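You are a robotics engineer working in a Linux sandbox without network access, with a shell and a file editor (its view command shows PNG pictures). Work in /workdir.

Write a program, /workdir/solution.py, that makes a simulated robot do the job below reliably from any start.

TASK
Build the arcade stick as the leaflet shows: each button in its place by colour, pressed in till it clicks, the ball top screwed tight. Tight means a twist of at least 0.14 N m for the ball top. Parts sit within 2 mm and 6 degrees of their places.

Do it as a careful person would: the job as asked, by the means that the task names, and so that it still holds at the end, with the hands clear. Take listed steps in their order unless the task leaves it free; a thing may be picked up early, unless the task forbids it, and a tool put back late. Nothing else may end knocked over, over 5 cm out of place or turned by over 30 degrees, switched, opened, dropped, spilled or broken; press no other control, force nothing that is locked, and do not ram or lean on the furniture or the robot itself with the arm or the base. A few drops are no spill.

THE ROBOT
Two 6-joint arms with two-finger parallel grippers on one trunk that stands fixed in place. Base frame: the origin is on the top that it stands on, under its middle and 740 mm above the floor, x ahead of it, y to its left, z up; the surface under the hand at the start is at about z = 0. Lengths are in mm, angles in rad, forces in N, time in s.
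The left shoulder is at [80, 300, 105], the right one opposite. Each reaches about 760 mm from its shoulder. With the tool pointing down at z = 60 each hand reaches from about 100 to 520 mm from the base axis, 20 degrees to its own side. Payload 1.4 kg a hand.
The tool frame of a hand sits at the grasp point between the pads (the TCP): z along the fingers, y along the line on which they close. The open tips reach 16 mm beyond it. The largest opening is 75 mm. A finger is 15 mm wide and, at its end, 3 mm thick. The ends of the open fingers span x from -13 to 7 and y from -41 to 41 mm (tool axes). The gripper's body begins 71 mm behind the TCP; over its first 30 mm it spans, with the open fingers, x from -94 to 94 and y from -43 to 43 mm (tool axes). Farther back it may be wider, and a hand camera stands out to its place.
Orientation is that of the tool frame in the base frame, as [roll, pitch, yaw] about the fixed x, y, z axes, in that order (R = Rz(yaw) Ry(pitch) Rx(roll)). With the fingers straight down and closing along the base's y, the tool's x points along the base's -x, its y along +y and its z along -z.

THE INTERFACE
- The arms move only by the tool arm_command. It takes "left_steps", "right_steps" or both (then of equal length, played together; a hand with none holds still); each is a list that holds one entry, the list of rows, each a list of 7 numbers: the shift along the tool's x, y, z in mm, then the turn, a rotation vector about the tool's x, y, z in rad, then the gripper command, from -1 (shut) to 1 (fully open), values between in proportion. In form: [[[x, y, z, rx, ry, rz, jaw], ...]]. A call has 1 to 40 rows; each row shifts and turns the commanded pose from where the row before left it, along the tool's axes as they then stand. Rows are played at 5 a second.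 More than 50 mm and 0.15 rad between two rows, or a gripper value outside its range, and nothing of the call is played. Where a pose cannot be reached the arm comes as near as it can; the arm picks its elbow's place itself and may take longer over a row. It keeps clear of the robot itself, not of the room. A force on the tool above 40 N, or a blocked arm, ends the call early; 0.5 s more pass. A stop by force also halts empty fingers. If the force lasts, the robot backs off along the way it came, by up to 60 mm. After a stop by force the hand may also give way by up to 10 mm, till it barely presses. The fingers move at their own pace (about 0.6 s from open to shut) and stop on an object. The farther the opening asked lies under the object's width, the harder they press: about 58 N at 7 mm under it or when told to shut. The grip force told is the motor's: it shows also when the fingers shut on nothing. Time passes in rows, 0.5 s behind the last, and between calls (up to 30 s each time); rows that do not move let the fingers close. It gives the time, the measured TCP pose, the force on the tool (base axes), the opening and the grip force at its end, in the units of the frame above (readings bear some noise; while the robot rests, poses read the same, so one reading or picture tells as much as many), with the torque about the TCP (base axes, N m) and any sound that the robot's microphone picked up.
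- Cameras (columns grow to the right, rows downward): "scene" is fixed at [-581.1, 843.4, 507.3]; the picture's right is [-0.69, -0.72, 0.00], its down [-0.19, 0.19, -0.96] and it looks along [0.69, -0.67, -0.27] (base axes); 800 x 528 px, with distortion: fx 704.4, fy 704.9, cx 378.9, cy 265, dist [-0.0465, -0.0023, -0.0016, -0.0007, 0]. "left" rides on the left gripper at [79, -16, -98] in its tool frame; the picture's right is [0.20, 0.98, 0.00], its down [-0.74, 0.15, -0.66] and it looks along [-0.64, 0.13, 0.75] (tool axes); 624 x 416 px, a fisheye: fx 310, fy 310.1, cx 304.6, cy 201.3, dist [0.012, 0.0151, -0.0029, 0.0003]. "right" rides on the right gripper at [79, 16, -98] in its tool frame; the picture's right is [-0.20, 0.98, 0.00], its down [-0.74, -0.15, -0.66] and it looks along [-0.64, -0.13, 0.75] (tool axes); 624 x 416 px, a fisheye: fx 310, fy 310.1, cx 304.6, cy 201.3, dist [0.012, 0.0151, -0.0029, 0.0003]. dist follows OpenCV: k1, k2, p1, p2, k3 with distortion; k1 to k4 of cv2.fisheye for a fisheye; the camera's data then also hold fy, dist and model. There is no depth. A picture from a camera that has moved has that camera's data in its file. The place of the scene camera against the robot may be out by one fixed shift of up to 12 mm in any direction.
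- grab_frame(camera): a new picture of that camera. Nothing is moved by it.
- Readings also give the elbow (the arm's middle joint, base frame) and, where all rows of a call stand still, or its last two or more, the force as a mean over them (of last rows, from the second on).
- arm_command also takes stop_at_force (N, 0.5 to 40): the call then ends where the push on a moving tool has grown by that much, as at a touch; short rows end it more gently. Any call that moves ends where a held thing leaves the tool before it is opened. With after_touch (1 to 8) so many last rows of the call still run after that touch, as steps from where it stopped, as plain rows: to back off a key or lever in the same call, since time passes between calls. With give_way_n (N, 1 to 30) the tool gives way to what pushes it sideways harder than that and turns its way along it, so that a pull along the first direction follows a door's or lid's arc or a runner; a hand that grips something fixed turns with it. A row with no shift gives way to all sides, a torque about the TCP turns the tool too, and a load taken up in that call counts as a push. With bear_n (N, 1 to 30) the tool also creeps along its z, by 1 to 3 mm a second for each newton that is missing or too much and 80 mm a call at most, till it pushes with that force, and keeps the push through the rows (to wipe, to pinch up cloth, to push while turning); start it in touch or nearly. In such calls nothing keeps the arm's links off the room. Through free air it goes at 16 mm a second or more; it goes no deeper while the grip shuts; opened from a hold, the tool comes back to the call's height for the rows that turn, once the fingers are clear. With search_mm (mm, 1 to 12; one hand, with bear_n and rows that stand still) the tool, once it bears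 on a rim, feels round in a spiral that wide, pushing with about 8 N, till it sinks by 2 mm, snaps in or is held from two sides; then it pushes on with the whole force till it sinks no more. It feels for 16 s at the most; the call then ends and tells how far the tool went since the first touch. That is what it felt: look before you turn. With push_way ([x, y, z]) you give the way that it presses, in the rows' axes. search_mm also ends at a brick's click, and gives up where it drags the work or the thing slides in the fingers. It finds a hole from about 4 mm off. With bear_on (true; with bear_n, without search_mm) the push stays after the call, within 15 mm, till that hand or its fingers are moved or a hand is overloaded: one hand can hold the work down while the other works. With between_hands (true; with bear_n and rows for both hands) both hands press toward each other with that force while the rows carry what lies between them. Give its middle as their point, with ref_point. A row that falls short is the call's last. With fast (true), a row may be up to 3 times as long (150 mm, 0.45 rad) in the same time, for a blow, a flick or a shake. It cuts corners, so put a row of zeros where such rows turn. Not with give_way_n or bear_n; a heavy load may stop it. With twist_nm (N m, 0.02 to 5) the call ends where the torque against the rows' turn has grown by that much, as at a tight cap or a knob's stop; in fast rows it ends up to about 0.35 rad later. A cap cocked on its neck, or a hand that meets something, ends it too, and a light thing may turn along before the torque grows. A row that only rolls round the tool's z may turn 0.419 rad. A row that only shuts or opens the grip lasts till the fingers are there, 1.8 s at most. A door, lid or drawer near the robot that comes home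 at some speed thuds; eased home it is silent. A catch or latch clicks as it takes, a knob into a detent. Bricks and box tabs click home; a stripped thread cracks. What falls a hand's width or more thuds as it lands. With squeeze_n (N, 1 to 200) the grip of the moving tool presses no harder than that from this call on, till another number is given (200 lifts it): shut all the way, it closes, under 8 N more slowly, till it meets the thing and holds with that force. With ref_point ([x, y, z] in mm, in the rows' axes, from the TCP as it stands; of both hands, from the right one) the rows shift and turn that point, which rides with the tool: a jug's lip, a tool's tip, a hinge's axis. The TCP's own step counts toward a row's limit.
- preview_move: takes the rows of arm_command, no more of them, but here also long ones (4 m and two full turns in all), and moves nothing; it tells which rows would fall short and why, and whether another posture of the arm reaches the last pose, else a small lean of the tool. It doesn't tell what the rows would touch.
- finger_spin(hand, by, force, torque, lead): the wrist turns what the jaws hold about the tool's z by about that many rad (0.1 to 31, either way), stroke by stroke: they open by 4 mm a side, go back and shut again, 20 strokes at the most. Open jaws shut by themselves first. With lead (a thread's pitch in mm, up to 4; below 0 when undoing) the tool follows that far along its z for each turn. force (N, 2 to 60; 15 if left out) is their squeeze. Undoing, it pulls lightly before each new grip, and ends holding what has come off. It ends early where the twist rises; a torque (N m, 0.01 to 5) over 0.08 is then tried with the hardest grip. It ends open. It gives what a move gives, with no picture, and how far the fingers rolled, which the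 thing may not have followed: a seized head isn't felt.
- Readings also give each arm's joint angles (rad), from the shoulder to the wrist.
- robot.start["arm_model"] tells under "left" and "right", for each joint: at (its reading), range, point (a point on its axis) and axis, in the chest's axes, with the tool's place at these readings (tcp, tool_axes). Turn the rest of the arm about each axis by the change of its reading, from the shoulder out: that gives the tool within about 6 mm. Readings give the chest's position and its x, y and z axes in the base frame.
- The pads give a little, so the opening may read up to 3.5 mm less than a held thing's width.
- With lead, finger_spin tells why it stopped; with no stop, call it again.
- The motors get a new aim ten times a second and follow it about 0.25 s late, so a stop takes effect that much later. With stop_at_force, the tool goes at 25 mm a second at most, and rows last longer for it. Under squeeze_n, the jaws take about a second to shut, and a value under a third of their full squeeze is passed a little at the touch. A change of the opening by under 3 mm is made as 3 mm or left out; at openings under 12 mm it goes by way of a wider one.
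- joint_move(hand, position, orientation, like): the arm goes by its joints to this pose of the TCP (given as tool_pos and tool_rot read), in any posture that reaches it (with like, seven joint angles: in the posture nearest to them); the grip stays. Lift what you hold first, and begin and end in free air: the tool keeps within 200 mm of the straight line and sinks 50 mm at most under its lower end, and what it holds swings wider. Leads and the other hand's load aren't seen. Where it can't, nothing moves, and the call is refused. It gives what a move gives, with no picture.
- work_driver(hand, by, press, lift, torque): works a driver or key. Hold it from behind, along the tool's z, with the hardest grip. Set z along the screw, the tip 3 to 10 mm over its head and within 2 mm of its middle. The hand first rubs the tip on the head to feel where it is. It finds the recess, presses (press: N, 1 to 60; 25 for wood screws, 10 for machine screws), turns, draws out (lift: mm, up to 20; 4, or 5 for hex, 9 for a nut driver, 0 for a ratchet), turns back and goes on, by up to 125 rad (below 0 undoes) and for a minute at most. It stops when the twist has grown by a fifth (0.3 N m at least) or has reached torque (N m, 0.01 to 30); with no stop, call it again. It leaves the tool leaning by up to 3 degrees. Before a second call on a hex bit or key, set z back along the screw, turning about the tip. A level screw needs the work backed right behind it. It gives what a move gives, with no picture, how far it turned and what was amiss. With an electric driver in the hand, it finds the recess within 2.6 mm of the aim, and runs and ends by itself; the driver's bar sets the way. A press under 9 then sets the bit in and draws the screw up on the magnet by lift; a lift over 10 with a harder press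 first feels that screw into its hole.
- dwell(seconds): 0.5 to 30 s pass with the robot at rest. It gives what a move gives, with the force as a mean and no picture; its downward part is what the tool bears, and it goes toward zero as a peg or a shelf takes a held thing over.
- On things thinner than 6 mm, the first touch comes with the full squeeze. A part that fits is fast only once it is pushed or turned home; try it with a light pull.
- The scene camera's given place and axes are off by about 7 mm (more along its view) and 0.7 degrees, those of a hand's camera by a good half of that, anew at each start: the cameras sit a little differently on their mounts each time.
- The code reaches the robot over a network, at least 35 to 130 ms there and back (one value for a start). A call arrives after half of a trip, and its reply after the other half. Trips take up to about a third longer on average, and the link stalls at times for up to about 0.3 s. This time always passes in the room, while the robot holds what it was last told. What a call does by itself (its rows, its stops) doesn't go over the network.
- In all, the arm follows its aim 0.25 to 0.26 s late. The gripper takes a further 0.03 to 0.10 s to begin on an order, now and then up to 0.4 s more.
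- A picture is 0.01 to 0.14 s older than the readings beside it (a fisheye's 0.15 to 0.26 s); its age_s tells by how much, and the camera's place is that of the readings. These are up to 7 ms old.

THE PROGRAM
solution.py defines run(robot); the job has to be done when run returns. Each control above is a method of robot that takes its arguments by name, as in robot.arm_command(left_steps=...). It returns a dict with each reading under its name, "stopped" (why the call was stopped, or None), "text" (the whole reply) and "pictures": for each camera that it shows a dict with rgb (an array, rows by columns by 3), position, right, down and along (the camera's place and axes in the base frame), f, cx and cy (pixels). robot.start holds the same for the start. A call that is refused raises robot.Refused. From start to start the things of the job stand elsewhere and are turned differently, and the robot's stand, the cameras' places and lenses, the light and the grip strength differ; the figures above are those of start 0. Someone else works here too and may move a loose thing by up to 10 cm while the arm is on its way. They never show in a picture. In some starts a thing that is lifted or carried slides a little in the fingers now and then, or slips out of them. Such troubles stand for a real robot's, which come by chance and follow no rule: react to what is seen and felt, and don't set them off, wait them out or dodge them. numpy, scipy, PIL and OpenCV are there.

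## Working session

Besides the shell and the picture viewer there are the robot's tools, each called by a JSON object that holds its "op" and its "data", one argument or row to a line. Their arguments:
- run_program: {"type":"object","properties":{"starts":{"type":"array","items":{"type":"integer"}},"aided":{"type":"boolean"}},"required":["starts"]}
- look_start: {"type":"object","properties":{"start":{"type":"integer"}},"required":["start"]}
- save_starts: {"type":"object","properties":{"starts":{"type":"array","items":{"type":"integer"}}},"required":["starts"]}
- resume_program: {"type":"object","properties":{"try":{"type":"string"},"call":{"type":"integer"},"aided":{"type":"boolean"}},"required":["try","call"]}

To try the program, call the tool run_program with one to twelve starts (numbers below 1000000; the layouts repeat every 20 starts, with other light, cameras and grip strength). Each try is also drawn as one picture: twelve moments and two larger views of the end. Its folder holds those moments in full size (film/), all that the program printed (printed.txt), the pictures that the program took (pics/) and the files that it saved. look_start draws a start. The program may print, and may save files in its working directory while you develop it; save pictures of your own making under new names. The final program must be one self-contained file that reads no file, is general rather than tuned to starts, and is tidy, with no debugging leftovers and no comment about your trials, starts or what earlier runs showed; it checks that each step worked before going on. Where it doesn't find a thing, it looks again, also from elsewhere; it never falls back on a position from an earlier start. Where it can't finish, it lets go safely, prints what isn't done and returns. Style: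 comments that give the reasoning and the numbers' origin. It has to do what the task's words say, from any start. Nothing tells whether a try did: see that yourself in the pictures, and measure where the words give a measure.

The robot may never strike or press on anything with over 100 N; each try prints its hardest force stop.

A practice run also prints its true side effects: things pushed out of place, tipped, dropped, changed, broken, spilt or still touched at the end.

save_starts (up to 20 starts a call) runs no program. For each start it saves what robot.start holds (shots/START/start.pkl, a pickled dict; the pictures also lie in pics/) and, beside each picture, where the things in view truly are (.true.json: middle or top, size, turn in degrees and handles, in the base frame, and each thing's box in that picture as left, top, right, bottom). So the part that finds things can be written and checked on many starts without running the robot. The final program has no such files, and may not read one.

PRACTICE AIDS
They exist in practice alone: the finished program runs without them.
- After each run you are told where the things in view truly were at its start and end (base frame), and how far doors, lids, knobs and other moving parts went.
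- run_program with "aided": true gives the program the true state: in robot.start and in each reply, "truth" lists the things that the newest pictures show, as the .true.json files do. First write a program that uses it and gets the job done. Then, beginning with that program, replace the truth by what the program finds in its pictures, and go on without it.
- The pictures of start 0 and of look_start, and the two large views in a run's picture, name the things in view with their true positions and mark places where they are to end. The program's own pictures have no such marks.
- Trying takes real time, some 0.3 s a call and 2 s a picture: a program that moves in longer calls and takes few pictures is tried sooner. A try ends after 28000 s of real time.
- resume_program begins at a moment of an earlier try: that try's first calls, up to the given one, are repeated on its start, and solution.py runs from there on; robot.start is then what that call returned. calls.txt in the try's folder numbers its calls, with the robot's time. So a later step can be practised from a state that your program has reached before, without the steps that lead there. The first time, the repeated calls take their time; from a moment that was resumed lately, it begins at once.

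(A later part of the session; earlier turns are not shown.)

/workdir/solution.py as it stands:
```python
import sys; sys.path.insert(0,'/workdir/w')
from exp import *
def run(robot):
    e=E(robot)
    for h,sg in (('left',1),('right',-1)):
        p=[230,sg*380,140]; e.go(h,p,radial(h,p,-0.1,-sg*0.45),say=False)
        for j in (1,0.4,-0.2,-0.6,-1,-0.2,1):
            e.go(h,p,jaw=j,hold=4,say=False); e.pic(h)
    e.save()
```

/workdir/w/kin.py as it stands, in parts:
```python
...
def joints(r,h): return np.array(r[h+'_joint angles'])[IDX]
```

```bash
cd /workdir/w && python3 -c "
import cv2,numpy as np
M=cv2.imread('mosaic.png').astype(float)
for y in (130,100,70,58,52,46,40,34,30,20,0,-60,-110):
    col=M[:,int((155-y)*5)-1:int((155-y)*5)+2].mean(1).min(1); d=np.gradient(col)
    s=slice(880,970); a=880+d[s].argmax(); b=880+d[s].argmin()
    cen=lambda k:(np.arange(k-5,k+6)*d[k-5:k+6]**2).sum()/(d[k-5:k+6]**2).sum()
    print(y,round(105-cen(a)/5,2),round(105-cen(b)/5,2))
"
mkdir -p /workdir/src && cd /workdir/src && cat > 10_geometry.py <<'EOF'
import cv2
import numpy as np
from scipy.spatial.transform import Rotation

# --------------------------------------------------------------------------------------------------
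# Geometry. Poses are 4 x 4 matrices, lengths are mm and angles rad.
# --------------------------------------------------------------------------------------------------
X, Y, UP = np.eye(3)
DOWNWARD = np.diag([-1.0, 1.0, -1.0])  # the tool's axes with the fingers straight down
inv, norm = np.linalg.inv, np.linalg.norm


def unit(v):
    return v / np.maximum(norm(v, axis=-1, keepdims=True), 1e-9)


def rot(vector):
    return cv2.Rodrigues(np.asarray(vector, float))[0]


def frame(rotation=np.eye(3), place=(0, 0, 0)):
    pose = np.eye(4)
    pose[:3, :3], pose[:3, 3] = rotation, place
    return pose


def apply(pose, points):
    return np.asarray(points, float) @ pose[:3, :3].T + pose[:3, 3]


def shifted(pose, shift):
    return frame(pose[:3, :3], pose[:3, 3] + shift)


def twist(step):
    """The pose that a shift and a rotation vector stand for."""
    return frame(rot(step[3:6]), step[:3])


def step_between(a, b):
    """The shift and rotation vector, in a's axes, that lead from pose a to pose b."""
    step = inv(a) @ b
    return np.r_[step[:3, 3], Rotation.from_matrix(step[:3, :3]).as_rotvec()]


def angle_between(a, b):
    return np.arctan2(norm(np.cross(a, b)), np.dot(a, b))


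def tilt_to(axis):
    """The least rotation that takes UP to the axis."""
    return rot(unit(np.cross(UP, axis) + 1e-8 * X) * angle_between(UP, axis))


def level(heading):
    heading = np.asarray(heading, float)
    return np.stack([np.cos(heading), np.sin(heading), 0 * heading], -1)


def circle(count):
    return level(np.arange(count) * 2 * np.pi / count)
EOF
cat > 20_view.py <<'EOF'
# --------------------------------------------------------------------------------------------------
# Pictures, and the fit of known edges to them
# --------------------------------------------------------------------------------------------------
class View:
    """A hand camera's fisheye picture. `pose` is the camera's pose in the base frame."""

    def __init__(self, picture, opening):
        self.rgb = cv2.GaussianBlur(np.asarray(picture["rgb"], np.float32), (0, 0), 0.7)
        self.focal = np.array([picture["f"], picture.get("fy", picture["f"])], float)
        self.centre = np.array([picture["cx"], picture["cy"]], float)
        self.bending = np.r_[np.asarray(picture["dist"], float)[3::-1], 1.0]
        self.size = np.array(self.rgb.shape[1::-1])
        self.opening = opening
        self.pose = self.tool = np.eye(4)

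    def place(self, tool, mount):
        self.tool, self.pose = tool, tool @ mount
        return self

    def lens(self, points):
        """Pixels of points given in the camera's axes."""
        off = np.maximum(np.hypot(points[..., 0], points[..., 1]), 1e-9)
        angle = np.arctan2(off, points[..., 2])
        bent = angle * np.polyval(self.bending, np.minimum(angle, 1.5) ** 2)
        return points[..., :2] * (bent / off)[..., None] * self.focal + self.centre

    def project(self, points):
        return self.lens(apply(inv(self.pose), points))

    def rays(self, pixels):
        flat = (np.asarray(pixels, float) - self.centre) / self.focal
        angle = bent = norm(flat, axis=-1, keepdims=True)
        for _ in range(5):
            angle = bent / np.polyval(self.bending, angle ** 2)
        return np.concatenate([unit(flat) * np.sin(angle), np.cos(angle)], -1) @ self.pose[:3, :3].T

    def on_level(self, pixels, height):
        """Where the pixels' rays meet a level plane; very far away for rays that do not fall."""
        rays = self.rays(pixels)
        return self.pose[:3, 3] + rays * (height - self.pose[2, 3]) / np.minimum(rays[..., 2:], -1e-3)

    def inside(self, pixels, border=3):
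        return np.all((pixels >= border) & (pixels < self.size - 1 - border), -1)


def sample(image, pixels):
    pixels = np.asarray(pixels, np.float32)
    return cv2.remap(image, pixels[..., 0], pixels[..., 1], cv2.INTER_CUBIC, borderMode=cv2.BORDER_REPLICATE)


def brighter(before, after):
    return after.max(-1) - before.max(-1)


def whiter(before, after):
    return after.min(-1) - before.min(-1)


def find_edges(view, pixels, normals, reach, contrast):
    """How far along each normal the best edge lies (px), and its contrast; nearer edges are preferred."""
    offsets = np.arange(-reach - 1, reach + 1.01, 0.5)
    colours = sample(view.rgb, pixels[:, None] + offsets[None, :, None] * normals[:, None])
    strength, offsets = contrast(colours[:, :-4], colours[:, 4:]), offsets[2:-2]
    best = np.argmax(strength * (1 - 0.5 * (offsets / reach) ** 2), 1).clip(1, len(offsets) - 2)
    low, peak, high = (strength[np.arange(len(best)), best + k] for k in (-1, 0, 1))
    vertex = np.clip(0.5 * (low - high) / np.minimum(low - 2 * peak + high, -1e-6), -1, 1)
    return offsets[best] + 0.5 * vertex, peak


class Fit:
    """Fits the pose of a rigid thing, in the camera's axes, to the edges of one picture.

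    edges(pose) gives, in the thing's own axes, the points of its visible edges, their tangents and
    the side that they face, and the contrast function that is high across them. `spread` tells how far
    (mm and rad, along the guess's axes) the pose may lie from the guess; `reaches` are the search
    lengths (px) of the rounds.
    """
    LEAST_CONTRAST = 10  # grey levels over two pixels, about three times the cameras' grain
    EDGE_ERROR = 0.8     # px; more than one edge's scatter, since neighbouring edges err together

    def __init__(self, view, edges, guess, spread, reaches, start=None):
        self.pose = guess if start is None else start
        self.found, self.share = 0, 0.0
        prior = np.diag(np.asarray(spread, float) ** -2)
        self.knowledge = np.zeros((6, 6))
        for reach in reaches:
            points, tangents, facing, contrast = edges(self.pose)
            if len(points) < 8:
                self.found, self.share = 0, 0.0
                return
            pixels = view.lens(apply(self.pose, points))
            normals = unit(view.lens(apply(self.pose, points + 0.05 * tangents)) - pixels)[:, ::-1] * [-1, 1]
            outward = view.lens(apply(self.pose, points + 0.05 * facing)) - pixels
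            normals *= np.sign(np.sum(normals * outward, 1))[:, None]
            offsets, strength = find_edges(view, pixels, normals, reach, contrast)
            seen = pixels + offsets[:, None] * normals
            usable = (strength > self.LEAST_CONTRAST) & view.inside(pixels)

            def misses(pose):
                return np.sum((view.lens(apply(pose, points)) - seen) * normals, 1)

            for _ in range(3):
                miss = misses(self.pose)
                slope = np.stack([misses(self.pose @ twist(d)) - miss for d in 1e-4 * np.eye(6)], 1) / 1e-4
                weight = usable / (1 + (miss / (0.3 * reach)) ** 2) ** 2 / self.EDGE_ERROR ** 2
                self.knowledge = slope.T @ (slope * weight[:, None])
                pull = slope.T @ (weight * miss) + prior @ step_between(guess, self.pose)
                self.pose = self.pose @ twist(-np.linalg.solve(self.knowledge + prior, pull))
            self.found = int(np.sum(usable & (np.abs(misses(self.pose)) < 1)))
            self.share = self.found / max(np.sum(view.inside(pixels)), 1)
EOF
cat > 30_arm.py <<'EOF'
# --------------------------------------------------------------------------------------------------
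# The arm
# --------------------------------------------------------------------------------------------------
# Link sizes, reduced from robot.start["arm_model"]: a turning base, three pitch joints in one plane,
# a sideways wrist joint, and the roll, whose axis passes 44 mm in front of the TCP.
SHOULDER_OUT, UPPER_ARM, FOREARM, FOREARM_CRANK, WRIST_DROP = 20.0, 264.0, 252.2, 0.2402, 74.0
WRIST_TO_TCP = np.array([44.0, 0.0, 166.3])
FULL_OPENING = 75.0

# Corners of one finger in tool axes (y from its pad), triangulated from the hand cameras: the outer
# side from root to tip, the two ends of the tip, and the root of the sloping front edge.
FINGER = np.array([[5.5, 27.1, -58.6], [5.4, 7.6, -11.7], [5.1, 2.7, 16.3], [5.1, -0.5, 14.5],
                   [-10.1, -0.3, 11.6], [-67.0, 3.4, -52.6]])


class Trouble(Exception):
    """A step did not work; the text says what was seen or felt."""


class Arm:
    """One arm. Its motors' angles are read; its links lie off them by offsets and sag that are fitted here."""

    def __init__(self, robot, name):
        self.robot, self.name, self.reply = robot, name, robot.start
        self.side = 1 if name == "left" else -1
        model = robot.start["arm_model"][name]
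        self.base = np.array(model["point"][0]) * [1, 1, 0] + [0, 0, robot.start["chest position"][2]]
        limits = np.array(model["range"], float)[[0, 1, 3, 4, 5, 6]]
        limits[0] = np.sort(-self.side * limits[0])
        limits[4] -= np.pi / 2
        self.limits = limits
        self.errors = np.zeros(18)  # joint offsets, sag per N m, and the tool's own misplacement
        self.mount = np.eye(4)      # the camera in tool axes
        self.aim = self.read()      # motor angles from which the next rows are reckoned
        self.jaw = FULL_OPENING

    # ---- kinematics

    def chain(self, q):
        """The tool's pose, and each joint's axis and a point on it."""
        out, across = level(q[0]), level(q[0] + np.pi / 2)
        points = [self.base, self.base + SHOULDER_OUT * out]
        for length, lean in ((UPPER_ARM, q[1]), (FOREARM, q[1] + q[2] - FOREARM_CRANK), (WRIST_DROP, sum(q[1:4]))):
            points.append(points[-1] + length * (np.sin(lean) * out + np.cos(lean) * UP))
        wrist = rot(q[0] * UP) @ rot((sum(q[1:4]) - np.pi) * Y) @ rot(q[4] * X)
        tool = wrist @ rot(q[5] * UP) @ DOWNWARD
        axes = [UP, across, across, across, wrist[:, 0], wrist[:, 2]]
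        return frame(tool, points[-1] + tool @ WRIST_TO_TCP), np.array(axes), np.array(points + points[-1:])

    def solve(self, tool):
        """The joint angles for a tool pose, elbow up; NaN beyond the arm's length."""
        wrist = apply(tool, -WRIST_TO_TCP) - self.base
        turn = np.arctan2(wrist[1], wrist[0])
        m = rot(-turn * UP) @ tool[:3, :3] @ DOWNWARD
        pitch = np.arctan2(m[0, 2], m[2, 2])
        out = norm(wrist[:2]) - SHOULDER_OUT + WRIST_DROP * np.sin(pitch)
        up = wrist[2] + WRIST_DROP * np.cos(pitch)
        cosine = (out ** 2 + up ** 2 - UPPER_ARM ** 2 - FOREARM ** 2) / (2 * UPPER_ARM * FOREARM)
        if abs(cosine) > 1:
            return np.full(6, np.nan)
        bend = np.arccos(cosine)
        shoulder = np.arctan2(out, up) - np.arctan2(FOREARM * np.sin(bend), UPPER_ARM + FOREARM * cosine)
        elbow = bend + FOREARM_CRANK
        return np.array([turn, shoulder, elbow, np.pi + pitch - shoulder - elbow,
                         -np.arcsin(np.clip(m[1, 2], -1, 1)), np.arctan2(m[1, 0], m[1, 1])])

    def weight_torques(self, q):
        """N m that the arm's own weight puts on the joints. Rough masses do: the sag is fitted."""
        tool, axes, points = self.chain(q)
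        centres = np.array([(points[1] + points[2]) / 2, (points[2] + points[3]) / 2, points[4],
                            apply(tool, [-44, 0, -130]), apply(tool, [-35, 0, -80])])
        weights = np.array([14.5, 9.5, 4.5, 4.0, 7.0]) * (np.arange(5) >= np.arange(6)[:, None] - 1)
        levers = weights @ centres - weights.sum(1)[:, None] * points
        return (axes[:, 1] * levers[:, 0] - axes[:, 0] * levers[:, 1]) / 1000

    def true_tool(self, motors, errors=None):
        errors = self.errors if errors is None else errors
        links = motors + errors[:6] + errors[6:12] * self.weight_torques(motors)
        return self.chain(links)[0] @ twist(errors[12:])

    def motors_for(self, tool):
        links = self.solve(tool @ inv(twist(self.errors[12:])))
        if np.isnan(links[0]):
            return links
        return links - self.errors[:6] - self.errors[6:12] * self.weight_torques(links)

    def slack(self, motors):
        """How far the nearest joint is from its limit; the elbow also keeps off its stretched posture."""
        if np.isnan(motors[0]):
            return -1.0
        return min(np.min(motors - self.limits[:, 0]), np.min(self.limits[:, 1] - motors),
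                   motors[2] - FOREARM_CRANK - 0.35)

    def reaches(self, tool, slack=0.02):
        return self.slack(self.motors_for(tool)) > slack

    # ---- readings

    def reading(self, key):
        return np.array(self.reply[f"{self.name}_{key}"], float)

    def read_tool(self):
        return frame(Rotation.from_euler("xyz", self.reading("tool_rot")).as_matrix(), self.reading("tool_pos"))

    def read(self):
        return self.solve(self.read_tool())

    @property
    def tool(self):
        return self.true_tool(self.aim)

    @property
    def opening(self):
        return float(self.reading("gripper_width"))

    def look(self):
        picture = self.robot.grab_frame(camera=self.name)["pictures"][self.name]
        return View(picture, self.opening).place(self.tool, self.mount)

    def find_mount(self, picture):
        """The camera sits some mm off its given place; the outline of the open fingers tells where."""
        view = View(picture, self.opening)
        axes = Rotation.from_matrix(np.transpose([picture[k] for k in ("right", "down", "along")])).as_matrix()
        guess = inv(frame(axes, picture["position"])) @ self.read_tool()
        points, tangents, facing = [], [], []
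        for sign in (1, -1):
            corners = (FINGER + view.opening / 2 * Y) * [1, sign, 1]
            sides = [sign * Y, sign * Y, UP, -sign * Y, -sign * Y]
            for a, b, count, side in zip(corners, corners[1:], (12, 10, 2, 4, 14), sides):
                for share in np.linspace(0.12, 0.88, count) if count > 2 else (0.4, 0.6):
                    points.append(a + share * (b - a))
                    tangents.append(unit(b - a))
                    facing.append(side)
        edges = np.array(points), np.array(tangents), np.array(facing), brighter
        fit = Fit(view, lambda pose: edges, guess, [8] * 3 + [0.01] * 3, (16, 14, 10, 6, 4, 2, 2))
        self.mount = inv(fit.pose)
        return fit.share > 0.7

    # ---- motion

    def play(self, path, **options):
        """Play one row for each set of motor angles. Returns False if the call was stopped early."""
        for first in range(0, len(path), 40):
            piece = path[first:first + 40]
            poses = [self.chain(q)[0] for q in [self.aim, *piece]]
            jaw = 2 * self.jaw / FULL_OPENING - 1
            rows = [[*map(float, step_between(a, b)), jaw] for a, b in zip(poses, poses[1:])]
            self.reply = self.robot.arm_command(**{f"{self.name}_steps": [rows]}, **options)
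            if self.reply["stopped"] or "out of reach" in self.reply["text"]:
                self.aim = self.read()
                return False
            self.aim = piece[-1]
        return True

    def spaced(self, postures, pace):
        """Rows through the postures, straight in joint space, with at most `pace` mm of travel in each."""
        path, last = [], self.aim
        for q in postures:
            if self.slack(q) < -0.02:
                raise Trouble(f"a pose is out of the {self.name} arm's reach")
            poses = [self.chain(last + share * (q - last))[0] for share in np.linspace(0, 1, 5)]
            steps = np.array([step_between(a, b) for a, b in zip(poses, poses[1:])])
            # A turn counts as its arc at 330 mm, the ratio of a row's limits (50 mm, 0.15 rad).
            length = 4 * max(norm(steps[:, :3], axis=1).max(), 330 * norm(steps[:, 3:], axis=1).max())
            count = int(length / pace) + 1
            path += [last + (q - last) * (k + 1) / count for k in range(count)]
            last = q
        return path

    def line(self, tool, pace):
        """Rows along the straight line to a tool pose."""
        start = self.tool
        step = step_between(start, tool)
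        count = int(max(norm(step[:3]), 330 * norm(step[3:])) / pace) + 1
        shortfall = self.aim - self.motors_for(start)
        path = [self.motors_for(start @ twist(step * (k + 1) / count)) + shortfall for k in range(count)]
        if min(map(self.slack, path)) < -0.03:
            raise Trouble(f"a line leaves the {self.name} arm's reach")
        return path

    def slide(self, tool, pace=10.0, **options):
        return self.play(self.line(tool, pace), **options)

    def settle(self, tool):
        """Come down on a pose with every joint turning the way it turns in a further descent.

        Friction and play leave each joint up to 0.01 rad behind its command. Ending every approach
        alike makes that lag repeat, so what one picture shows can be corrected by the next approach.
        """
        goal = self.motors_for(tool)
        back = goal - self.motors_for(shifted(tool, -8 * UP))
        back[[0, 4, 5]] = 0.014, -0.024, 0.024
        back[1:4] = np.sign(back[1:4]) * np.maximum(np.abs(back[1:4]), [0.012, 0.016, 0.022])
        away = np.clip(goal + back, *self.limits.T)
        path = self.spaced([away], 25.0) + [goal + (away - goal) * share for share in (1, 0.6, 0.3, 0.12, 0, 0)]
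        if not self.play(path):
            raise Trouble(f"the {self.name} arm was stopped on its way")
        self.aim = self.read()

    def set_jaw(self, opening, squeeze=200):
        self.jaw = float(np.clip(opening, 0, FULL_OPENING))
        self.play([self.aim], squeeze_n=squeeze)
EOF
cat > 40_case.py <<'EOF'
# --------------------------------------------------------------------------------------------------
# The case. Its printed panel is the target by which the arms are calibrated and steered.
# --------------------------------------------------------------------------------------------------
# Case axes: origin in the middle of the panel's face, x away from the player, y to the player's left.
# All sizes were measured on rectified pictures of the kit.
PANEL_HEIGHT = 56.0
PANEL_HALF = np.array([95.0, 145.0])
HOLES = np.array([[66, 22, 0], [66, -16, 0],                                     # small ones
                  [4, 4, 0], [17, -33, 0], [17, -70, 0], [10, -107, 0],          # far row from the left
                  [-37, 4, 0], [-24, -33, 0], [-24, -70, 0], [-31, -107, 0]], float)  # near row
HOLE_RADII = np.array([12.0] * 2 + [15.0] * 8)
RING_WIDTH = 3.4  # the white ring printed round each hole
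SHAFT = np.array([-4.0, 88.0, 0.0])
SHAFT_RING = (25.2, 27.5)
WHITE_STRIPE = np.array([[-75.4, 140, 0], [-75.4, 61, 0], [-84.6, 27, 0], [-84.6, -125, 0]], float)
STRIPE_WIDTH = 3.3


def panel_print():
    """Points, tangents and bright sides of the white print's edges, and the hole that each one rims."""
    points, facing, rim_of = [], [], []
    rings = [(hole, r, r + RING_WIDTH, 28) for hole, r in zip(HOLES, HOLE_RADII)] + [(SHAFT, *SHAFT_RING, 48)]
    for k, (centre, inner, outer, count) in enumerate(rings):
        points += [centre + inner * circle(count), centre + outer * circle(count)]
        facing += [circle(count), -circle(count)]
        rim_of += [k] * count + [-1] * count
    for a, b in zip(WHITE_STRIPE, WHITE_STRIPE[1:]):
        middle = np.linspace(a, b, int(norm(b - a) / 5))[1:-1]
        for side in np.cross(unit(b - a), UP) * [[1], [-1]]:
            points.append(middle - side * STRIPE_WIDTH / 2)
            facing.append(np.tile(side, (len(middle), 1)))
            rim_of += [-1] * len(middle)
    return np.vstack(points), np.vstack(facing), np.array(rim_of)


def panel_outline():
    """Points along the panel's four sides, short of the rounded corners, and their outward directions."""
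    points, facing = [], []
    for out in np.round(circle(4)):
        along = np.cross(UP, out)
        half = np.abs(along[:2]) @ PANEL_HALF - 12
        for offset in np.arange(-half, half, 6.0):
            points.append(out * np.r_[PANEL_HALF, 0] + offset * along)
            facing.append(out)
    return np.array(points), np.array(facing)


PRINT, OUTLINE = panel_print(), panel_outline()


def finger_mask(view, grow=3):
    """The pixels that the hand's own fingers and body cover."""
    mask = np.zeros(view.rgb.shape[:2], np.uint8)
    for sign in (1, -1):
        corners = apply(view.tool, (np.vstack([FINGER, [5.5, 3.4, -58.6]]) + view.opening / 2 * Y) * [1, sign, 1])
        for face in ([0, 1, 2, 3, 6], [3, 4, 5, 6]):
            ring = np.vstack([np.linspace(corners[a], corners[b], 6) for a, b in zip(face, np.roll(face, -1))])
            cv2.fillPoly(mask, [np.round(view.project(ring)).astype(np.int32)], 1)
        roots = view.project(corners[[0, 5, 6]])
        feet = np.vstack([roots + [-25, 110], roots + [25, 110]])
        cv2.fillConvexPoly(mask, cv2.convexHull(np.vstack([roots, feet]).astype(np.int32)), 1)
    mask[int(view.project(apply(view.tool, [-67, 0, -53]))[1]):] = 1
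    return cv2.dilate(mask, np.ones((2 * grow + 1,) * 2, np.uint8))


def covered(mask, pixels):
    columns, rows = np.clip(np.round(pixels).astype(int), 0, np.array(mask.shape[::-1]) - 1).T
    return mask[rows, columns] > 0


class Case:
    def __init__(self):
        self.pose = None
        self.filled = set()  # holes that have a button in them

    def fit(self, view, pose, spread, reaches, hidden=None):
        """Fit the panel, taken to lie at `pose`; the result's `tool` is where the tool then truly is."""
        mask = finger_mask(view) if hidden is None else hidden
        # The arm errs mostly by a turn about its fingertips, so the fit turns about them too.
        pivot = apply(inv(pose), view.tool[:3, 3])

        def edges(placed):
            eye = inv(placed)[:3, 3] + pivot
            points, facing, rim_of = PRINT
            keep = ~np.isin(rim_of, list(self.filled))
            for k in self.filled:  # a seated button stands 7 mm proud and hides what lies behind it
                for height in (3, 7):
                    passing = points + (eye - points) * height / eye[2]
                    keep &= norm((passing - HOLES[k])[:, :2], axis=1) > HOLE_RADII[k] + 4.5 - height * 0.8
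            # Only a side that faces away from the camera shows the panel's own edge against the table.
            far = np.sum((OUTLINE[0] - eye) * OUTLINE[1], 1) > 20
            printed = np.arange(keep.sum() + far.sum()) < keep.sum()
            points = np.vstack([points[keep], OUTLINE[0][far]]) - pivot
            facing = np.vstack([facing[keep], OUTLINE[1][far]])
            pixels = view.lens(apply(placed, points))
            wide = norm(view.lens(apply(placed, points + facing)) - pixels, axis=1) > 0.55
            use = view.inside(pixels) & ~covered(mask, pixels) & (wide | ~printed)
            return (points[use], np.cross(facing[use], UP), facing[use],
                    lambda a, b: np.where(printed[use, None], whiter(a, b), brighter(a, b)))

        fit = Fit(view, edges, inv(view.pose) @ pose @ frame(place=pivot), spread, reaches)
        fit.case = view.pose @ fit.pose @ frame(place=-pivot)
        fit.tool = pose @ inv(fit.case) @ view.tool
        return fit

    def search(self, view):
        """Look for the pattern of rings anywhere and at any turn; returns the best fit, or None."""
        cell = 2.5
        xs, ys = np.arange(0, 720, cell), np.arange(-480, 480, cell)
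        grid = np.stack([*np.meshgrid(xs, ys, indexing="ij"), np.full((len(xs), len(ys)), PANEL_HEIGHT)], -1)
        pixels = view.project(grid)
        plan = sample(np.log(view.rgb.min(2) + 15), pixels)
        plan = ((plan - cv2.GaussianBlur(plan, (0, 0), 3)) * view.inside(pixels)).astype(np.float32)
        span = np.arange(-140, 140.1, cell)
        patch = np.stack(np.meshgrid(span, span, indexing="ij"), -1)
        guesses = []
        for turn in np.radians(np.arange(-180, 180, 5)):
            pattern = np.zeros(patch.shape[:2], np.float32)
            for centre, radius in zip([*HOLES, SHAFT], [*(HOLE_RADII + RING_WIDTH / 2), np.mean(SHAFT_RING)]):
                off = (norm(patch - (rot(turn * UP) @ centre)[:2], axis=-1) - radius) / 3.5
                pattern += (1 - off ** 2) * np.exp(-off ** 2 / 2)
            _, score, _, (j, i) = cv2.minMaxLoc(cv2.matchTemplate(plan, pattern, cv2.TM_CCORR))
            guesses.append((score, turn, xs[i] + 140, ys[j] + 140))
        fits = [self.fit(view, frame(rot(turn * UP), [x, y, PANEL_HEIGHT]), [15] * 3 + [0.08] * 3,
                         (10, 10, 8, 6, 4, 3, 2, 2)) for _, turn, x, y in sorted(guesses)[-4:]]
        best = max(fits, key=lambda fit: fit.found)
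        return best if best.found > 120 and best.share > 0.65 else None


def calibrate(arms, case, sightings):
    """Fit the arms' errors and the case's place to the tool poses seen against the panel.

    Each sighting holds an arm, its motor angles, the tool's pose in case axes and that pose's covariance.
    """
    # What the errors may be: the task tells of 2 to 6 degrees, which lie mostly in the light wrist joints.
    spread = np.r_[0.006, 0.012, 0.025, 0.05, 0.05, 0.05, 1e-6, 0.002, 0.004, 0.015, 0.015, 0.005,
                   [1.5] * 3, [0.006] * 3]
    prior = np.r_[np.tile(1 / spread, len(arms)), 0, 0, 0]
    heading = np.arctan2(case.pose[1, 0], case.pose[0, 0])
    values = np.r_[np.concatenate([arm.errors for arm in arms]), case.pose[:2, 3], heading]

    def case_pose(v):
        return frame(rot(v[-1] * UP), [v[-3], v[-2], PANEL_HEIGHT])

    for _ in range(4):
        normal, pull = np.diag(prior ** 2), prior ** 2 * values
        for arm, motors, seen, covariance in sightings:
            own = np.r_[18 * arms.index(arm) + np.arange(18), -3, -2, -1]

            def miss(v):
                return step_between(case_pose(v) @ seen, arm.true_tool(motors, v[:18]))

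            now = miss(values[own])
            slope = np.stack([miss(values[own] + d) - now for d in 1e-5 * np.eye(21)], 1) / 1e-5
            # Play in the joints and the readings' noise add about 0.7 mm and 0.15 degrees to each sighting.
            weight = inv(covariance + np.diag(np.r_[[0.7] * 3, [0.0026] * 3] ** 2))
            normal[np.ix_(own, own)] += slope.T @ weight @ slope
            pull[own] += slope.T @ weight @ now
        values = values - np.linalg.solve(normal, pull)
    for k, arm in enumerate(arms):
        arm.errors = values[18 * k:18 * k + 18]
    case.pose = case_pose(values)
EOF
cat > /workdir/build.py <<'EOF'
import glob,sys
src='\n\n'.join(open(f).read() for f in sorted(glob.glob('/workdir/src/[0-9]*.py')))
open('/workdir/w/lib.py','w').write(src)
if len(sys.argv)>1:
    extra='' if sys.argv[1]=='final' else '\n\n'+open('/workdir/w/devhook.py').read()+''.join('\n\n'+open(f'/workdir/w/{a}.py').read() for a in sys.argv[1:])
    open('/workdir/solution.py','w').write(src+extra)
EOF
cd /workdir && python3 build.py && cd w && cat > a6.py <<'EOF'
from lib import *
import pickle,time,cam
np.set_printoptions(precision=2,suppress=True,linewidth=160)
class R: pass
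for s in (1,4,13):
    r=R(); r.start=cam.start(s); arms=[Arm(r,h) for h in ('left','right')]; A={a.name:a for a in arms}
    for a in arms: print(a.find_mount(r.start['pictures'][a.name]),a.mount[:3,3],step_between(a.read_tool(),a.chain(a.read())[0]),a.read()*1000,r.start[a.name+'_joint angles'])
    L=[l for l in pickle.load(open(f'../runs/004_start{s}/log.pkl','rb')) if not l['tag']]
    case=Case(); S=[]; t=time.time(); out=[]
    for l in L:
        a=A[l['cam']]; a.reply=l['r']; a.aim=a.read()
        v=View(l['pic'],a.opening).place(a.tool,a.mount); f=case.search(v)
        out.append(f and (f.found,round(float(f.share),2)))
        if f:
            if case.pose is None: case.pose=f.case
            seen=inv(f.case)@v.tool; B=np.kron(np.eye(2),seen[:3,:3])
            S.append((a,a.aim,seen,B.T@inv(f.knowledge)@B))
    print(out,time.time()-t)
    for sub in (S[:6]+S[-6:],S):
        calibrate(arms,case,sub); print(case.pose[:3,3],np.degrees(case.pose[1,0]))
        for a in arms:
            e=np.array([step_between(case.pose@x[2],a.true_tool(x[1])) for x in S if x[0] is a])
            print('  ',np.degrees(a.errors[:12]),a.errors[12:15],np.degrees(a.errors[15:]),np.sqrt((e**2).mean(0))*[1,1,1,57,57,57])
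EOF
python3 a6.py
```

```text
130 -73.54 -77.07
100 -73.56 -76.99
70 -73.58 -76.96
58 -74.5 -77.96
52 -76.14 -79.54
46 -77.8 -81.18
40 -79.42 -82.84
34 -81.06 -84.47
30 -82.16 -85.47
20 -83.16 -86.38
0 -83.09 -86.34
-60 -83.0 -86.22
-110 -82.96 -86.32
True [ 73.98 -18.1  -96.76] [ 0.  0.  0.  0. -0.  0.] [  -4.39  433.83 1288.29 1416.44   -4.57    7.99] [0.005, 0.433, 0.0, 1.292, 1.414, 1.566, 0.009]
True [ 79.13  14.06 -97.  ] [0. 0. 0. 0. 0. 0.] [   3.18  434.6  1269.43 1435.54    3.57   -9.77] [0.003, 0.435, 0.0, 1.269, 1.436, 1.567, 0.01]
[None, (514, 0.83), (682, 0.91), (676, 0.95), (547, 0.97), (648, 0.95), (638, 0.96), (383, 0.89), (582, 0.98), (748, 0.92), (688, 0.97), (516, 0.91), None, (586, 0.98), (521, 0.96), (622, 0.98), (683, 0.97), (454, 0.81), (712, 0.94), (688, 0.92), (719, 0.95), (693, 0.97), (359, 0.99), (580, 0.96), (168, 0.8), (775, 0.98), (582, 0.97), (651, 0.93), (771, 0.97), (739, 0.98), (718, 0.97), (737, 0.97), (629, 0.98), (611, 0.97), (744, 0.95), (549, 0.9), (611, 0.96), (584, 0.97), (666, 0.96), (550, 0.98), (599, 0.92), (589, 0.97), (614, 0.94), (621, 0.96), (441, 0.94), (689, 0.97), (721, 0.98), (708, 0.98)] 26.596118927001953
[349.74 -14.12  56.  ] 0.5261333397734655
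   [ 0.05  0.4  -0.03  0.76  0.86 -0.4   0.    0.02  0.01 -0.    0.16  0.  ] [ 0.76  0.27 -1.11] [-0.06  0.19 -0.01] [0.67 0.87 0.94 0.13 0.16 0.2 ]
   [ 0.86 -0.14  0.24 -0.86 -1.21  2.14  0.   -0.01 -0.    0.3   0.29  0.  ] [ 1.05  0.52 -0.93] [ 0.22 -0.   -0.05] [0.8  0.63 1.52 0.22 0.27 0.25]
[350.39 -13.6   56.  ] 0.6023272449971824
   [ 0.25  0.52 -1.19  0.83  0.87 -0.6   0.    0.02  0.22 -0.17  0.44  0.  ] [ 0.74 -0.28 -1.48] [-0.    0.17  0.02] [0.63 0.76 0.87 0.12 0.14 0.17]
   [ 1.01  0.08 -0.54 -0.71 -1.4   2.07  0.    0.03  0.06  0.43  0.12  0.  ] [ 1.35  0.38 -0.67] [ 0.12 -0.14 -0.05] [0.63 0.57 1.08 0.2  0.24 0.24]
True [ 75.64 -15.78 -93.88] [ 0.  0.  0. -0.  0.  0.] [  -4.22  431.91 1295.66 1409.98   -5.56    7.82] [0.005, 0.431, 0.0, 1.297, 1.408, 1.566, 0.009]
True [ 80.54  17.38 -98.98] [ 0. -0.  0. -0. -0. -0.] [   3.48  434.24 1269.09 1431.21    5.53   -9.07] [0.003, 0.435, 0.0, 1.271, 1.431, 1.566, 0.009]
[(327, 0.98), (623, 0.96), (672, 0.96), (686, 0.97), (573, 0.99), (676, 0.97), (730, 0.99), (477, 0.95), (708, 0.98), (637, 0.97), (521, 0.96), (598, 0.97), (751, 0.99), (550, 0.95), (700, 0.94), (778, 0.97), (541, 0.93), (490, 0.98), (339, 0.96), (534, 0.98), (616, 0.96), (689, 0.97), (784, 0.98), (602, 0.95), (256, 0.91), (750, 0.98), (707, 0.98), (573, 0.95), (551, 0.96), (621, 0.95), (290, 0.92), (720, 0.98), (684, 0.94), (690, 0.98), (576, 0.93), (764, 0.97), (620, 0.95), (644, 0.96), (670, 0.94), (513, 0.9), (573, 0.97), (499, 0.98), (648, 0.95), (699, 0.95), (430, 0.99), (532, 0.94), (577, 0.94), (643, 0.93)] 25.22346591949463
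[293.5   83.18  56.  ] -0.49904024261843594
   [-0.32 -0.29  0.42  0.58 -0.25  0.59  0.    0.06  0.06  0.33  0.96 -0.  ] [ 0.61  0.37 -1.76] [-0.12  0.08 -0.02] [0.94 0.96 0.8  0.15 0.14 0.33]
   [ 0.06  0.21  0.53  1.8  -1.48  0.17  0.   -0.01 -0.01  0.59  0.67  0.  ] [ 1.18 -0.31 -0.32] [0.01 0.15 0.01] [0.79 0.78 1.2  0.18 0.27 0.21]
[293.24  82.85  56.  ] -0.5277449051260474
   [-0.47 -0.17  0.38  0.93 -0.31  0.5   0.    0.03 -0.01  0.44  0.9  -0.  ] [ 1.2   0.13 -0.02] [-0.25  0.07 -0.01] [0.6  0.69 0.69 0.14 0.13 0.25]
   [-0.11  0.06  0.51  2.14 -1.38  0.31  0.    0.04 -0.05  0.61  0.94  0.  ] [ 1.33  0.43 -0.23] [ 0.06 -0.09 -0.02] [0.65 0.71 0.63 0.12 0.2  0.17]
True [ 81.36 -15.08 -95.15] [ 0.  0.  0. -0.  0. -0.] [  -5.71  427.29 1347.13 1358.12   -4.51    9.31] [0.005, 0.428, 0.0, 1.347, 1.358, 1.566, 0.009]
True [  84.76   19.29 -102.48] [ 0.  0. -0. -0.  0.  0.] [   3.7   435.04 1268.79 1435.72    5.58   -7.29] [0.003, 0.435, 0.0, 1.271, 1.436, 1.566, 0.007]
[None, None, None, (701, 0.96), None, (694, 0.97), (749, 0.99), None, (750, 0.99), (696, 0.97), (599, 0.96), None, (767, 0.99), (646, 0.96), (693, 0.94), None, None, None, (662, 0.99), None, (698, 0.97), None, (529, 0.95), (657, 0.98), None, (736, 0.92), (713, 0.96), (563, 0.93), (541, 0.96), (593, 0.93), (267, 0.93), (682, 0.93), (659, 0.89), (381, 0.95), (667, 0.93), (690, 0.94), (744, 0.94), (522, 0.88), (766, 0.93), (696, 0.93), (434, 0.8), (593, 0.95), (538, 0.96), (570, 0.91), (602, 0.89), (420, 0.9), (691, 0.88), (703, 0.95)] 25.85899519920349
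[344.3   39.65  56.  ] 0.7403273558704027
   [ 0.68  0.33  0.16  2.84  1.77  3.93  0.    0.    0.03  0.9   0.18 -0.  ] [0.28 0.76 0.72] [ 0.14  0.11 -0.09] [0.85 0.76 0.87 0.12 0.1  0.16]
   [ 0.44 -0.49  0.76 -0.41  1.81 -0.28  0.   -0.01  0.03  0.58  0.43  0.  ] [ 1.65 -0.53 -0.89] [ 0.13 -0.17  0.03] [0.99 1.02 1.49 0.09 0.2  0.14]
[343.22  44.03  56.  ] 1.2273681859567036
   [ 1.08 -0.34  1.12  2.97  1.74  4.05  0.    0.01 -0.03  0.91  0.64 -0.  ] [0.92 1.05 1.2 ] [ 0.12  0.01 -0.1 ] [0.85 0.56 0.75 0.1  0.1  0.16]
   [ 0.91 -0.6   0.84 -0.25  1.62 -0.29  0.    0.06 -0.1   0.59  0.58  0.  ] [ 1.32  0.27 -0.01] [-0.04 -0.1  -0.01] [0.56 0.71 0.55 0.09 0.14 0.14]
```

```bash
cd /workdir && python3 - <<'EOF'
import re
s=open('src/40_case.py').read()
a=s.index("    def search(self, view):"); b=s.index("def calibrate(")
s=s[:a]+'''    def search(self, view):
        """Look for the pattern of rings anywhere and at any turn; returns a good fit, or None."""
        xs, ys = np.arange(0, 720, PLAN_CELL), np.arange(-480, 480, PLAN_CELL)
        grid = np.stack([*np.meshgrid(xs, ys, indexing="ij"), np.full((len(xs), len(ys)), PANEL_HEIGHT)], -1)
        pivot = frame(place=view.tool[:3, 3])
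        for lean in (0, 0.05, -0.05, 0.1, -0.1):  # an uncalibrated camera's nod stretches the plan view
            nod = pivot @ frame(rot(lean * view.pose[:3, 0])) @ inv(pivot)
            pixels = view.project(apply(nod, grid))
            plan = sample(np.log(view.rgb.min(2) + 15), pixels)
            plan = ((plan - cv2.GaussianBlur(plan, (0, 0), 3)) * view.inside(pixels)).astype(np.float32)
            guesses = []
            for turn, pattern in RING_PATTERNS:
                _, score, _, (j, i) = cv2.minMaxLoc(cv2.matchTemplate(plan, pattern, cv2.TM_CCORR))
                guesses.append((score, turn, xs[i + len(pattern) // 2], ys[j + len(pattern) // 2]))
            fits = [self.fit(view, nod @ frame(rot(turn * UP), [x, y, PANEL_HEIGHT]), [15] * 3 + [0.08] * 3,
                             (10, 10, 8, 6, 4, 3, 2, 2)) for _, turn, x, y in sorted(guesses)[-3:]]
            best = max(fits, key=lambda fit: fit.found)
            if best.found > 150 and best.share > 0.7:
                return best
        return None


'''+s[b:]
s=s.replace("PRINT, OUTLINE = panel_print(), panel_outline()",'''def ring_patterns():
    """The rings as thin bright ridges in a plan view, at every five degrees of the case's turn."""
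    span = np.arange(-140, 140.1, PLAN_CELL)
    patch = np.stack(np.meshgrid(span, span, indexing="ij"), -1)
    for turn in np.radians(np.arange(-180, 180, 5)):
        pattern = np.zeros(patch.shape[:2], np.float32)
        for centre, radius in zip([*HOLES, SHAFT], [*(HOLE_RADII + RING_WIDTH / 2), np.mean(SHAFT_RING)]):
            off = (norm(patch - (rot(turn * UP) @ centre)[:2], axis=-1) - radius) / 3.5
            pattern += (1 - off ** 2) * np.exp(-off ** 2 / 2)
        yield turn, pattern


PRINT, OUTLINE, RING_PATTERNS = panel_print(), panel_outline(), list(ring_patterns())''')
s=s.replace("STRIPE_WIDTH = 3.3\n","STRIPE_WIDTH = 3.35\nPLAN_CELL = 2.5  # mm a pixel in the plan view that is searched for the rings\n")
s=s.replace("[[-75.4, 140, 0], [-75.4, 61, 0], [-84.6, 27, 0], [-84.6, -125, 0]]","[[-75.3, 140, 0], [-75.3, 61.5, 0], [-84.7, 26.7, 0], [-84.7, -125, 0]]")
open('src/40_case.py','w').write(s)
EOF
cat > w/devhook.py <<'EOF'
# ---- development only
import pickle as _pk, time as _tm, builtins as _bi, traceback as _tb
np.set_printoptions(precision=2,suppress=True,linewidth=200)
_LOGF=open('dev.txt','w'); _T0=_tm.time(); _N=[0]; _VIEWS=[]
def log(*a):
    _bi.print(f'[{_N[0]} {_tm.time()-_T0:.0f}s]',*a,file=_LOGF,flush=True)
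class Spy:
    def __init__(s,r): s.r=r; s.start=r.start; s.Refused=r.Refused; s.truth=r.start.get('truth'); s.pic=None; s.calls=[]; s.loud=False
    def __getattr__(s,n):
        def f(**k):
            r=getattr(s.r,n)(**k); _N[0]+=1
            if r.get('truth'): s.truth=r['truth']
            if n=='grab_frame': s.pic=r['pictures'][k['camera']]
            else:
                s.calls.append((_N[0],n,k,{a:b for a,b in r.items() if a not in('pictures','truth')}))
                extra=[l for l in r['text'].split('\n') if not l.startswith(('left_','right_','time','chest','head','left joints','right joints'))]
                h='left' if 'left_steps' in k or k.get('hand')=='left' else 'right'
                if extra or r.get('stopped') or s.loud: log('   >',n,{a:b for a,b in k.items() if 'steps' not in a},r.get(h+'_tool_pos'),'F',r.get(h+'_wrist_force'),'M',r.get(h+'_moment'),'w',r.get(h+'_gripper_width'),r.get(h+'_grasp_force'),extra,r.get('stopped') or '')
            return r
        return f
_look=Arm.look
def _look2(self,*a,**k):
    v=_look(self,*a,**k); v.n=_N[0]
    _VIEWS.append(dict(n=_N[0],h=self.name,pic={a:b for a,b in self.robot.pic.items() if a!='rgb'},tool=v.tool,mount=self.mount,opening=v.opening,truth=self.robot.truth,motors=self.aim.copy(),errors=self.errors.copy(),where=[f.name for f in _tb.extract_stack()[-5:-1]],tag=getattr(self.robot,'tag',None)))
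    return v
Arm.look=_look2
def dev_save(robot,**k): _pk.dump(dict(views=_VIEWS,calls=robot.calls,start={a:b for a,b in robot.start.items() if a!='pictures'},**k),open('dev.pkl','wb'))
EOF
cat > w/expbase.py <<'EOF'
def hand_pose(p,heading,pitch): return frame(rot(heading*UP)@rot(-pitch*Y)@DOWNWARD,p)
def bearing(arm,p): return np.arctan2(p[1]-arm.base[1],p[0]-arm.base[0])
def raised(arm,T,z):
    out=level(bearing(arm,T[:3,3])+np.pi/2)
    for lean in np.arange(0,0.9,0.05):
        U=frame(rot(-lean*out)@T[:3,:3],[T[0,3],T[1,3],max(z,T[2,3])])
        if arm.reaches(U,0.03): return U
def travel(arm,T,z=150):
    a=raised(arm,arm.tool,z); b=raised(arm,T,z)
    arm.play(arm.spaced([arm.motors_for(a),arm.motors_for(b)],40)); arm.settle(T)
def setup(robot,sweep=True):
    arms=[Arm(robot,h) for h in ('left','right')]; case=Case(); S=[]
    def sight(a):
        v=a.look(); f=None
        if sum(x[0] is a for x in S)>0:
            f=case.fit(v,case.pose,[6]*3+[0.03]*3,(10,8,6,4,3,2,2))
            if f.found<150 or f.share<0.7: f=None
        if f is None and sum(x[0] is a for x in S)<3: f=case.search(v)
        log('sight',a.name,f and (f.found,f.share))
        if f:
            if case.pose is None: case.pose=f.case
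            seen=inv(f.case)@v.tool; B=np.kron(np.eye(2),seen[:3,:3])
            S.append((a,a.aim,seen,B.T@inv(f.knowledge+np.eye(6)*1e-4)@B)); e=step_between(case.pose@seen,v.tool); calibrate(arms,case,S); log(e[:3],np.degrees(e[3:]),case.pose[:3,3])
    for a in arms: log(a.find_mount(robot.start['pictures'][a.name]))
    for a in arms: a.play(a.spaced([np.array([a.side*0.5,0.0,1.3,1.45,0,0])],40))
    for a in arms:
        robot.tag='survey'
        for t in (0.5,0.15,-0.2,-0.55,-0.9,-1.25):
            if not sweep and t>-0.5: continue
            q=np.array([a.side*t,0.08,1.35,1.48,a.side*0.35,-a.side*1.4])
            a.play(a.spaced([q,q,q],40)); a.aim=a.read(); log((a.tool@a.mount)[:3,2:].T); sight(a)
        robot.tag='calib'
        for dx,dy,z,dh,pitch in ((-60,0,140,0,0.3),(-20,-60,125,0.6,0.45),(-20,40,135,-0.6,0.2),(-80,20,140,0.3,0.1)):
            p=apply(case.pose,[dx,dy*a.side-30+20*a.side,z-56]); T=raised(a,hand_pose(p,bearing(a,p)+dh*a.side,pitch),z+12)
            T=shifted(T,-12*UP); a.settle(T); sight(a)
        a.play(a.spaced([np.array([a.side*0.5,0.0,1.3,1.45,0,0])],40))
    return arms,case,sight
EOF
cat > w/exp2.py <<'EOF'
def run(robot):
    robot=Spy(robot)
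    try:
        arms,case,sight=setup(robot)
        T={}
        for v in _VIEWS:
            for t in v['truth']: T[t['name'],tuple(t['centre'])]=t
        c=np.array([k[1] for k in T if 'case' in k[0]][0]); off=(case.pose[:3,3]-c)*[1,1,0]
        for a in arms:
            for (name,p),t in T.items():
                if not any(w in name for w in('button','sleeve','washer','ball')) or (p[1]-c[1])*a.side<0: continue
                p=np.array(p)+off
                robot.tag=(name,t)
                for dh,pitch,z in ((0,0.35,t['foot_top_z'][1]+35),(0.4*a.side,0.2,t['foot_top_z'][1]+25)):
                    if p[0]>470 and pitch<0.3: continue
                    U=hand_pose([p[0],p[1],max(z,58)],bearing(a,p)+dh,pitch)
                    if name=='shaft sleeve' and p[0]<250: U=hand_pose([p[0],p[1],z],bearing(a,p)-dh,pitch)
                    if a.reaches(shifted(U,10*UP)): travel(a,U,110); a.look()
            if a.name=='left':
                robot.tag='shaft'
                p=apply(case.pose,SHAFT+[-10,10,62])
                for dh,pitch in ((0,0.1),(-0.6,0.4),(0.7,0.6)): travel(a,hand_pose(p,bearing(a,p)+dh,pitch),130); sight(a)
            a.play(a.spaced([a.motors_for(raised(a,a.tool,150)),np.array([a.side*0.5,0.0,1.3,1.45,0,0])],40))
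    except Exception: log(_tb.format_exc()); print(_tb.format_exc())
    dev_save(robot,case=case.pose)
EOF
python3 build.py expbase exp2; cd w; python3 -c "
from lib import *
import cam
np.set_printoptions(precision=2,suppress=True)
class R: start=cam.start(1)
for h in ('left','right'):
  a=Arm(R,h); a.find_mount(R.start['pictures'][h])
  for t in (0.5,0,-1.25):
    q=np.array([a.side*t,0.08,1.35,1.48,a.side*0.35,-a.side*1.4]); T=a.true_tool(q); print(T[:3,3],(T@a.mount)[:3].T.ravel(),a.slack(q))
  print(a.true_tool(np.array([a.side*0.5,0.0,1.3,1.45,0,0]))[:3,3])
"
```

```text
[291.65 537.94 250.62] [  0.6    0.72   0.33   0.59  -0.69   0.43   0.54  -0.06  -0.84 227.
 539.56 355.41] 0.055889999999999995
[377.36 397.75 250.62] [  0.88   0.35   0.33   0.19  -0.88   0.43   0.44  -0.31  -0.84 321.41
 430.17 355.41] 0.055889999999999995
[252.84  29.65 250.62] [  0.61  -0.72   0.33  -0.78  -0.45   0.43  -0.16  -0.52  -0.84 265.96
  92.97 355.41] 0.055889999999999995
[315.4  439.53 253.43]
[ 291.65 -537.94  250.62] [  -0.61    0.72   -0.33    0.58    0.69    0.43    0.54    0.07   -0.84
  226.65 -545.44  358.26] 0.055889999999999995
[ 377.36 -397.75  250.62] [  -0.88    0.34   -0.33    0.18    0.88    0.43    0.44    0.32   -0.84
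  323.92 -435.5   358.26] 0.055889999999999995
[252.84 -29.65 250.62] [ -0.6   -0.73  -0.33  -0.78   0.45   0.43  -0.16   0.52  -0.84 271.81
 -92.27 358.26] 0.055889999999999995
[ 315.4  -439.53  253.43]
```

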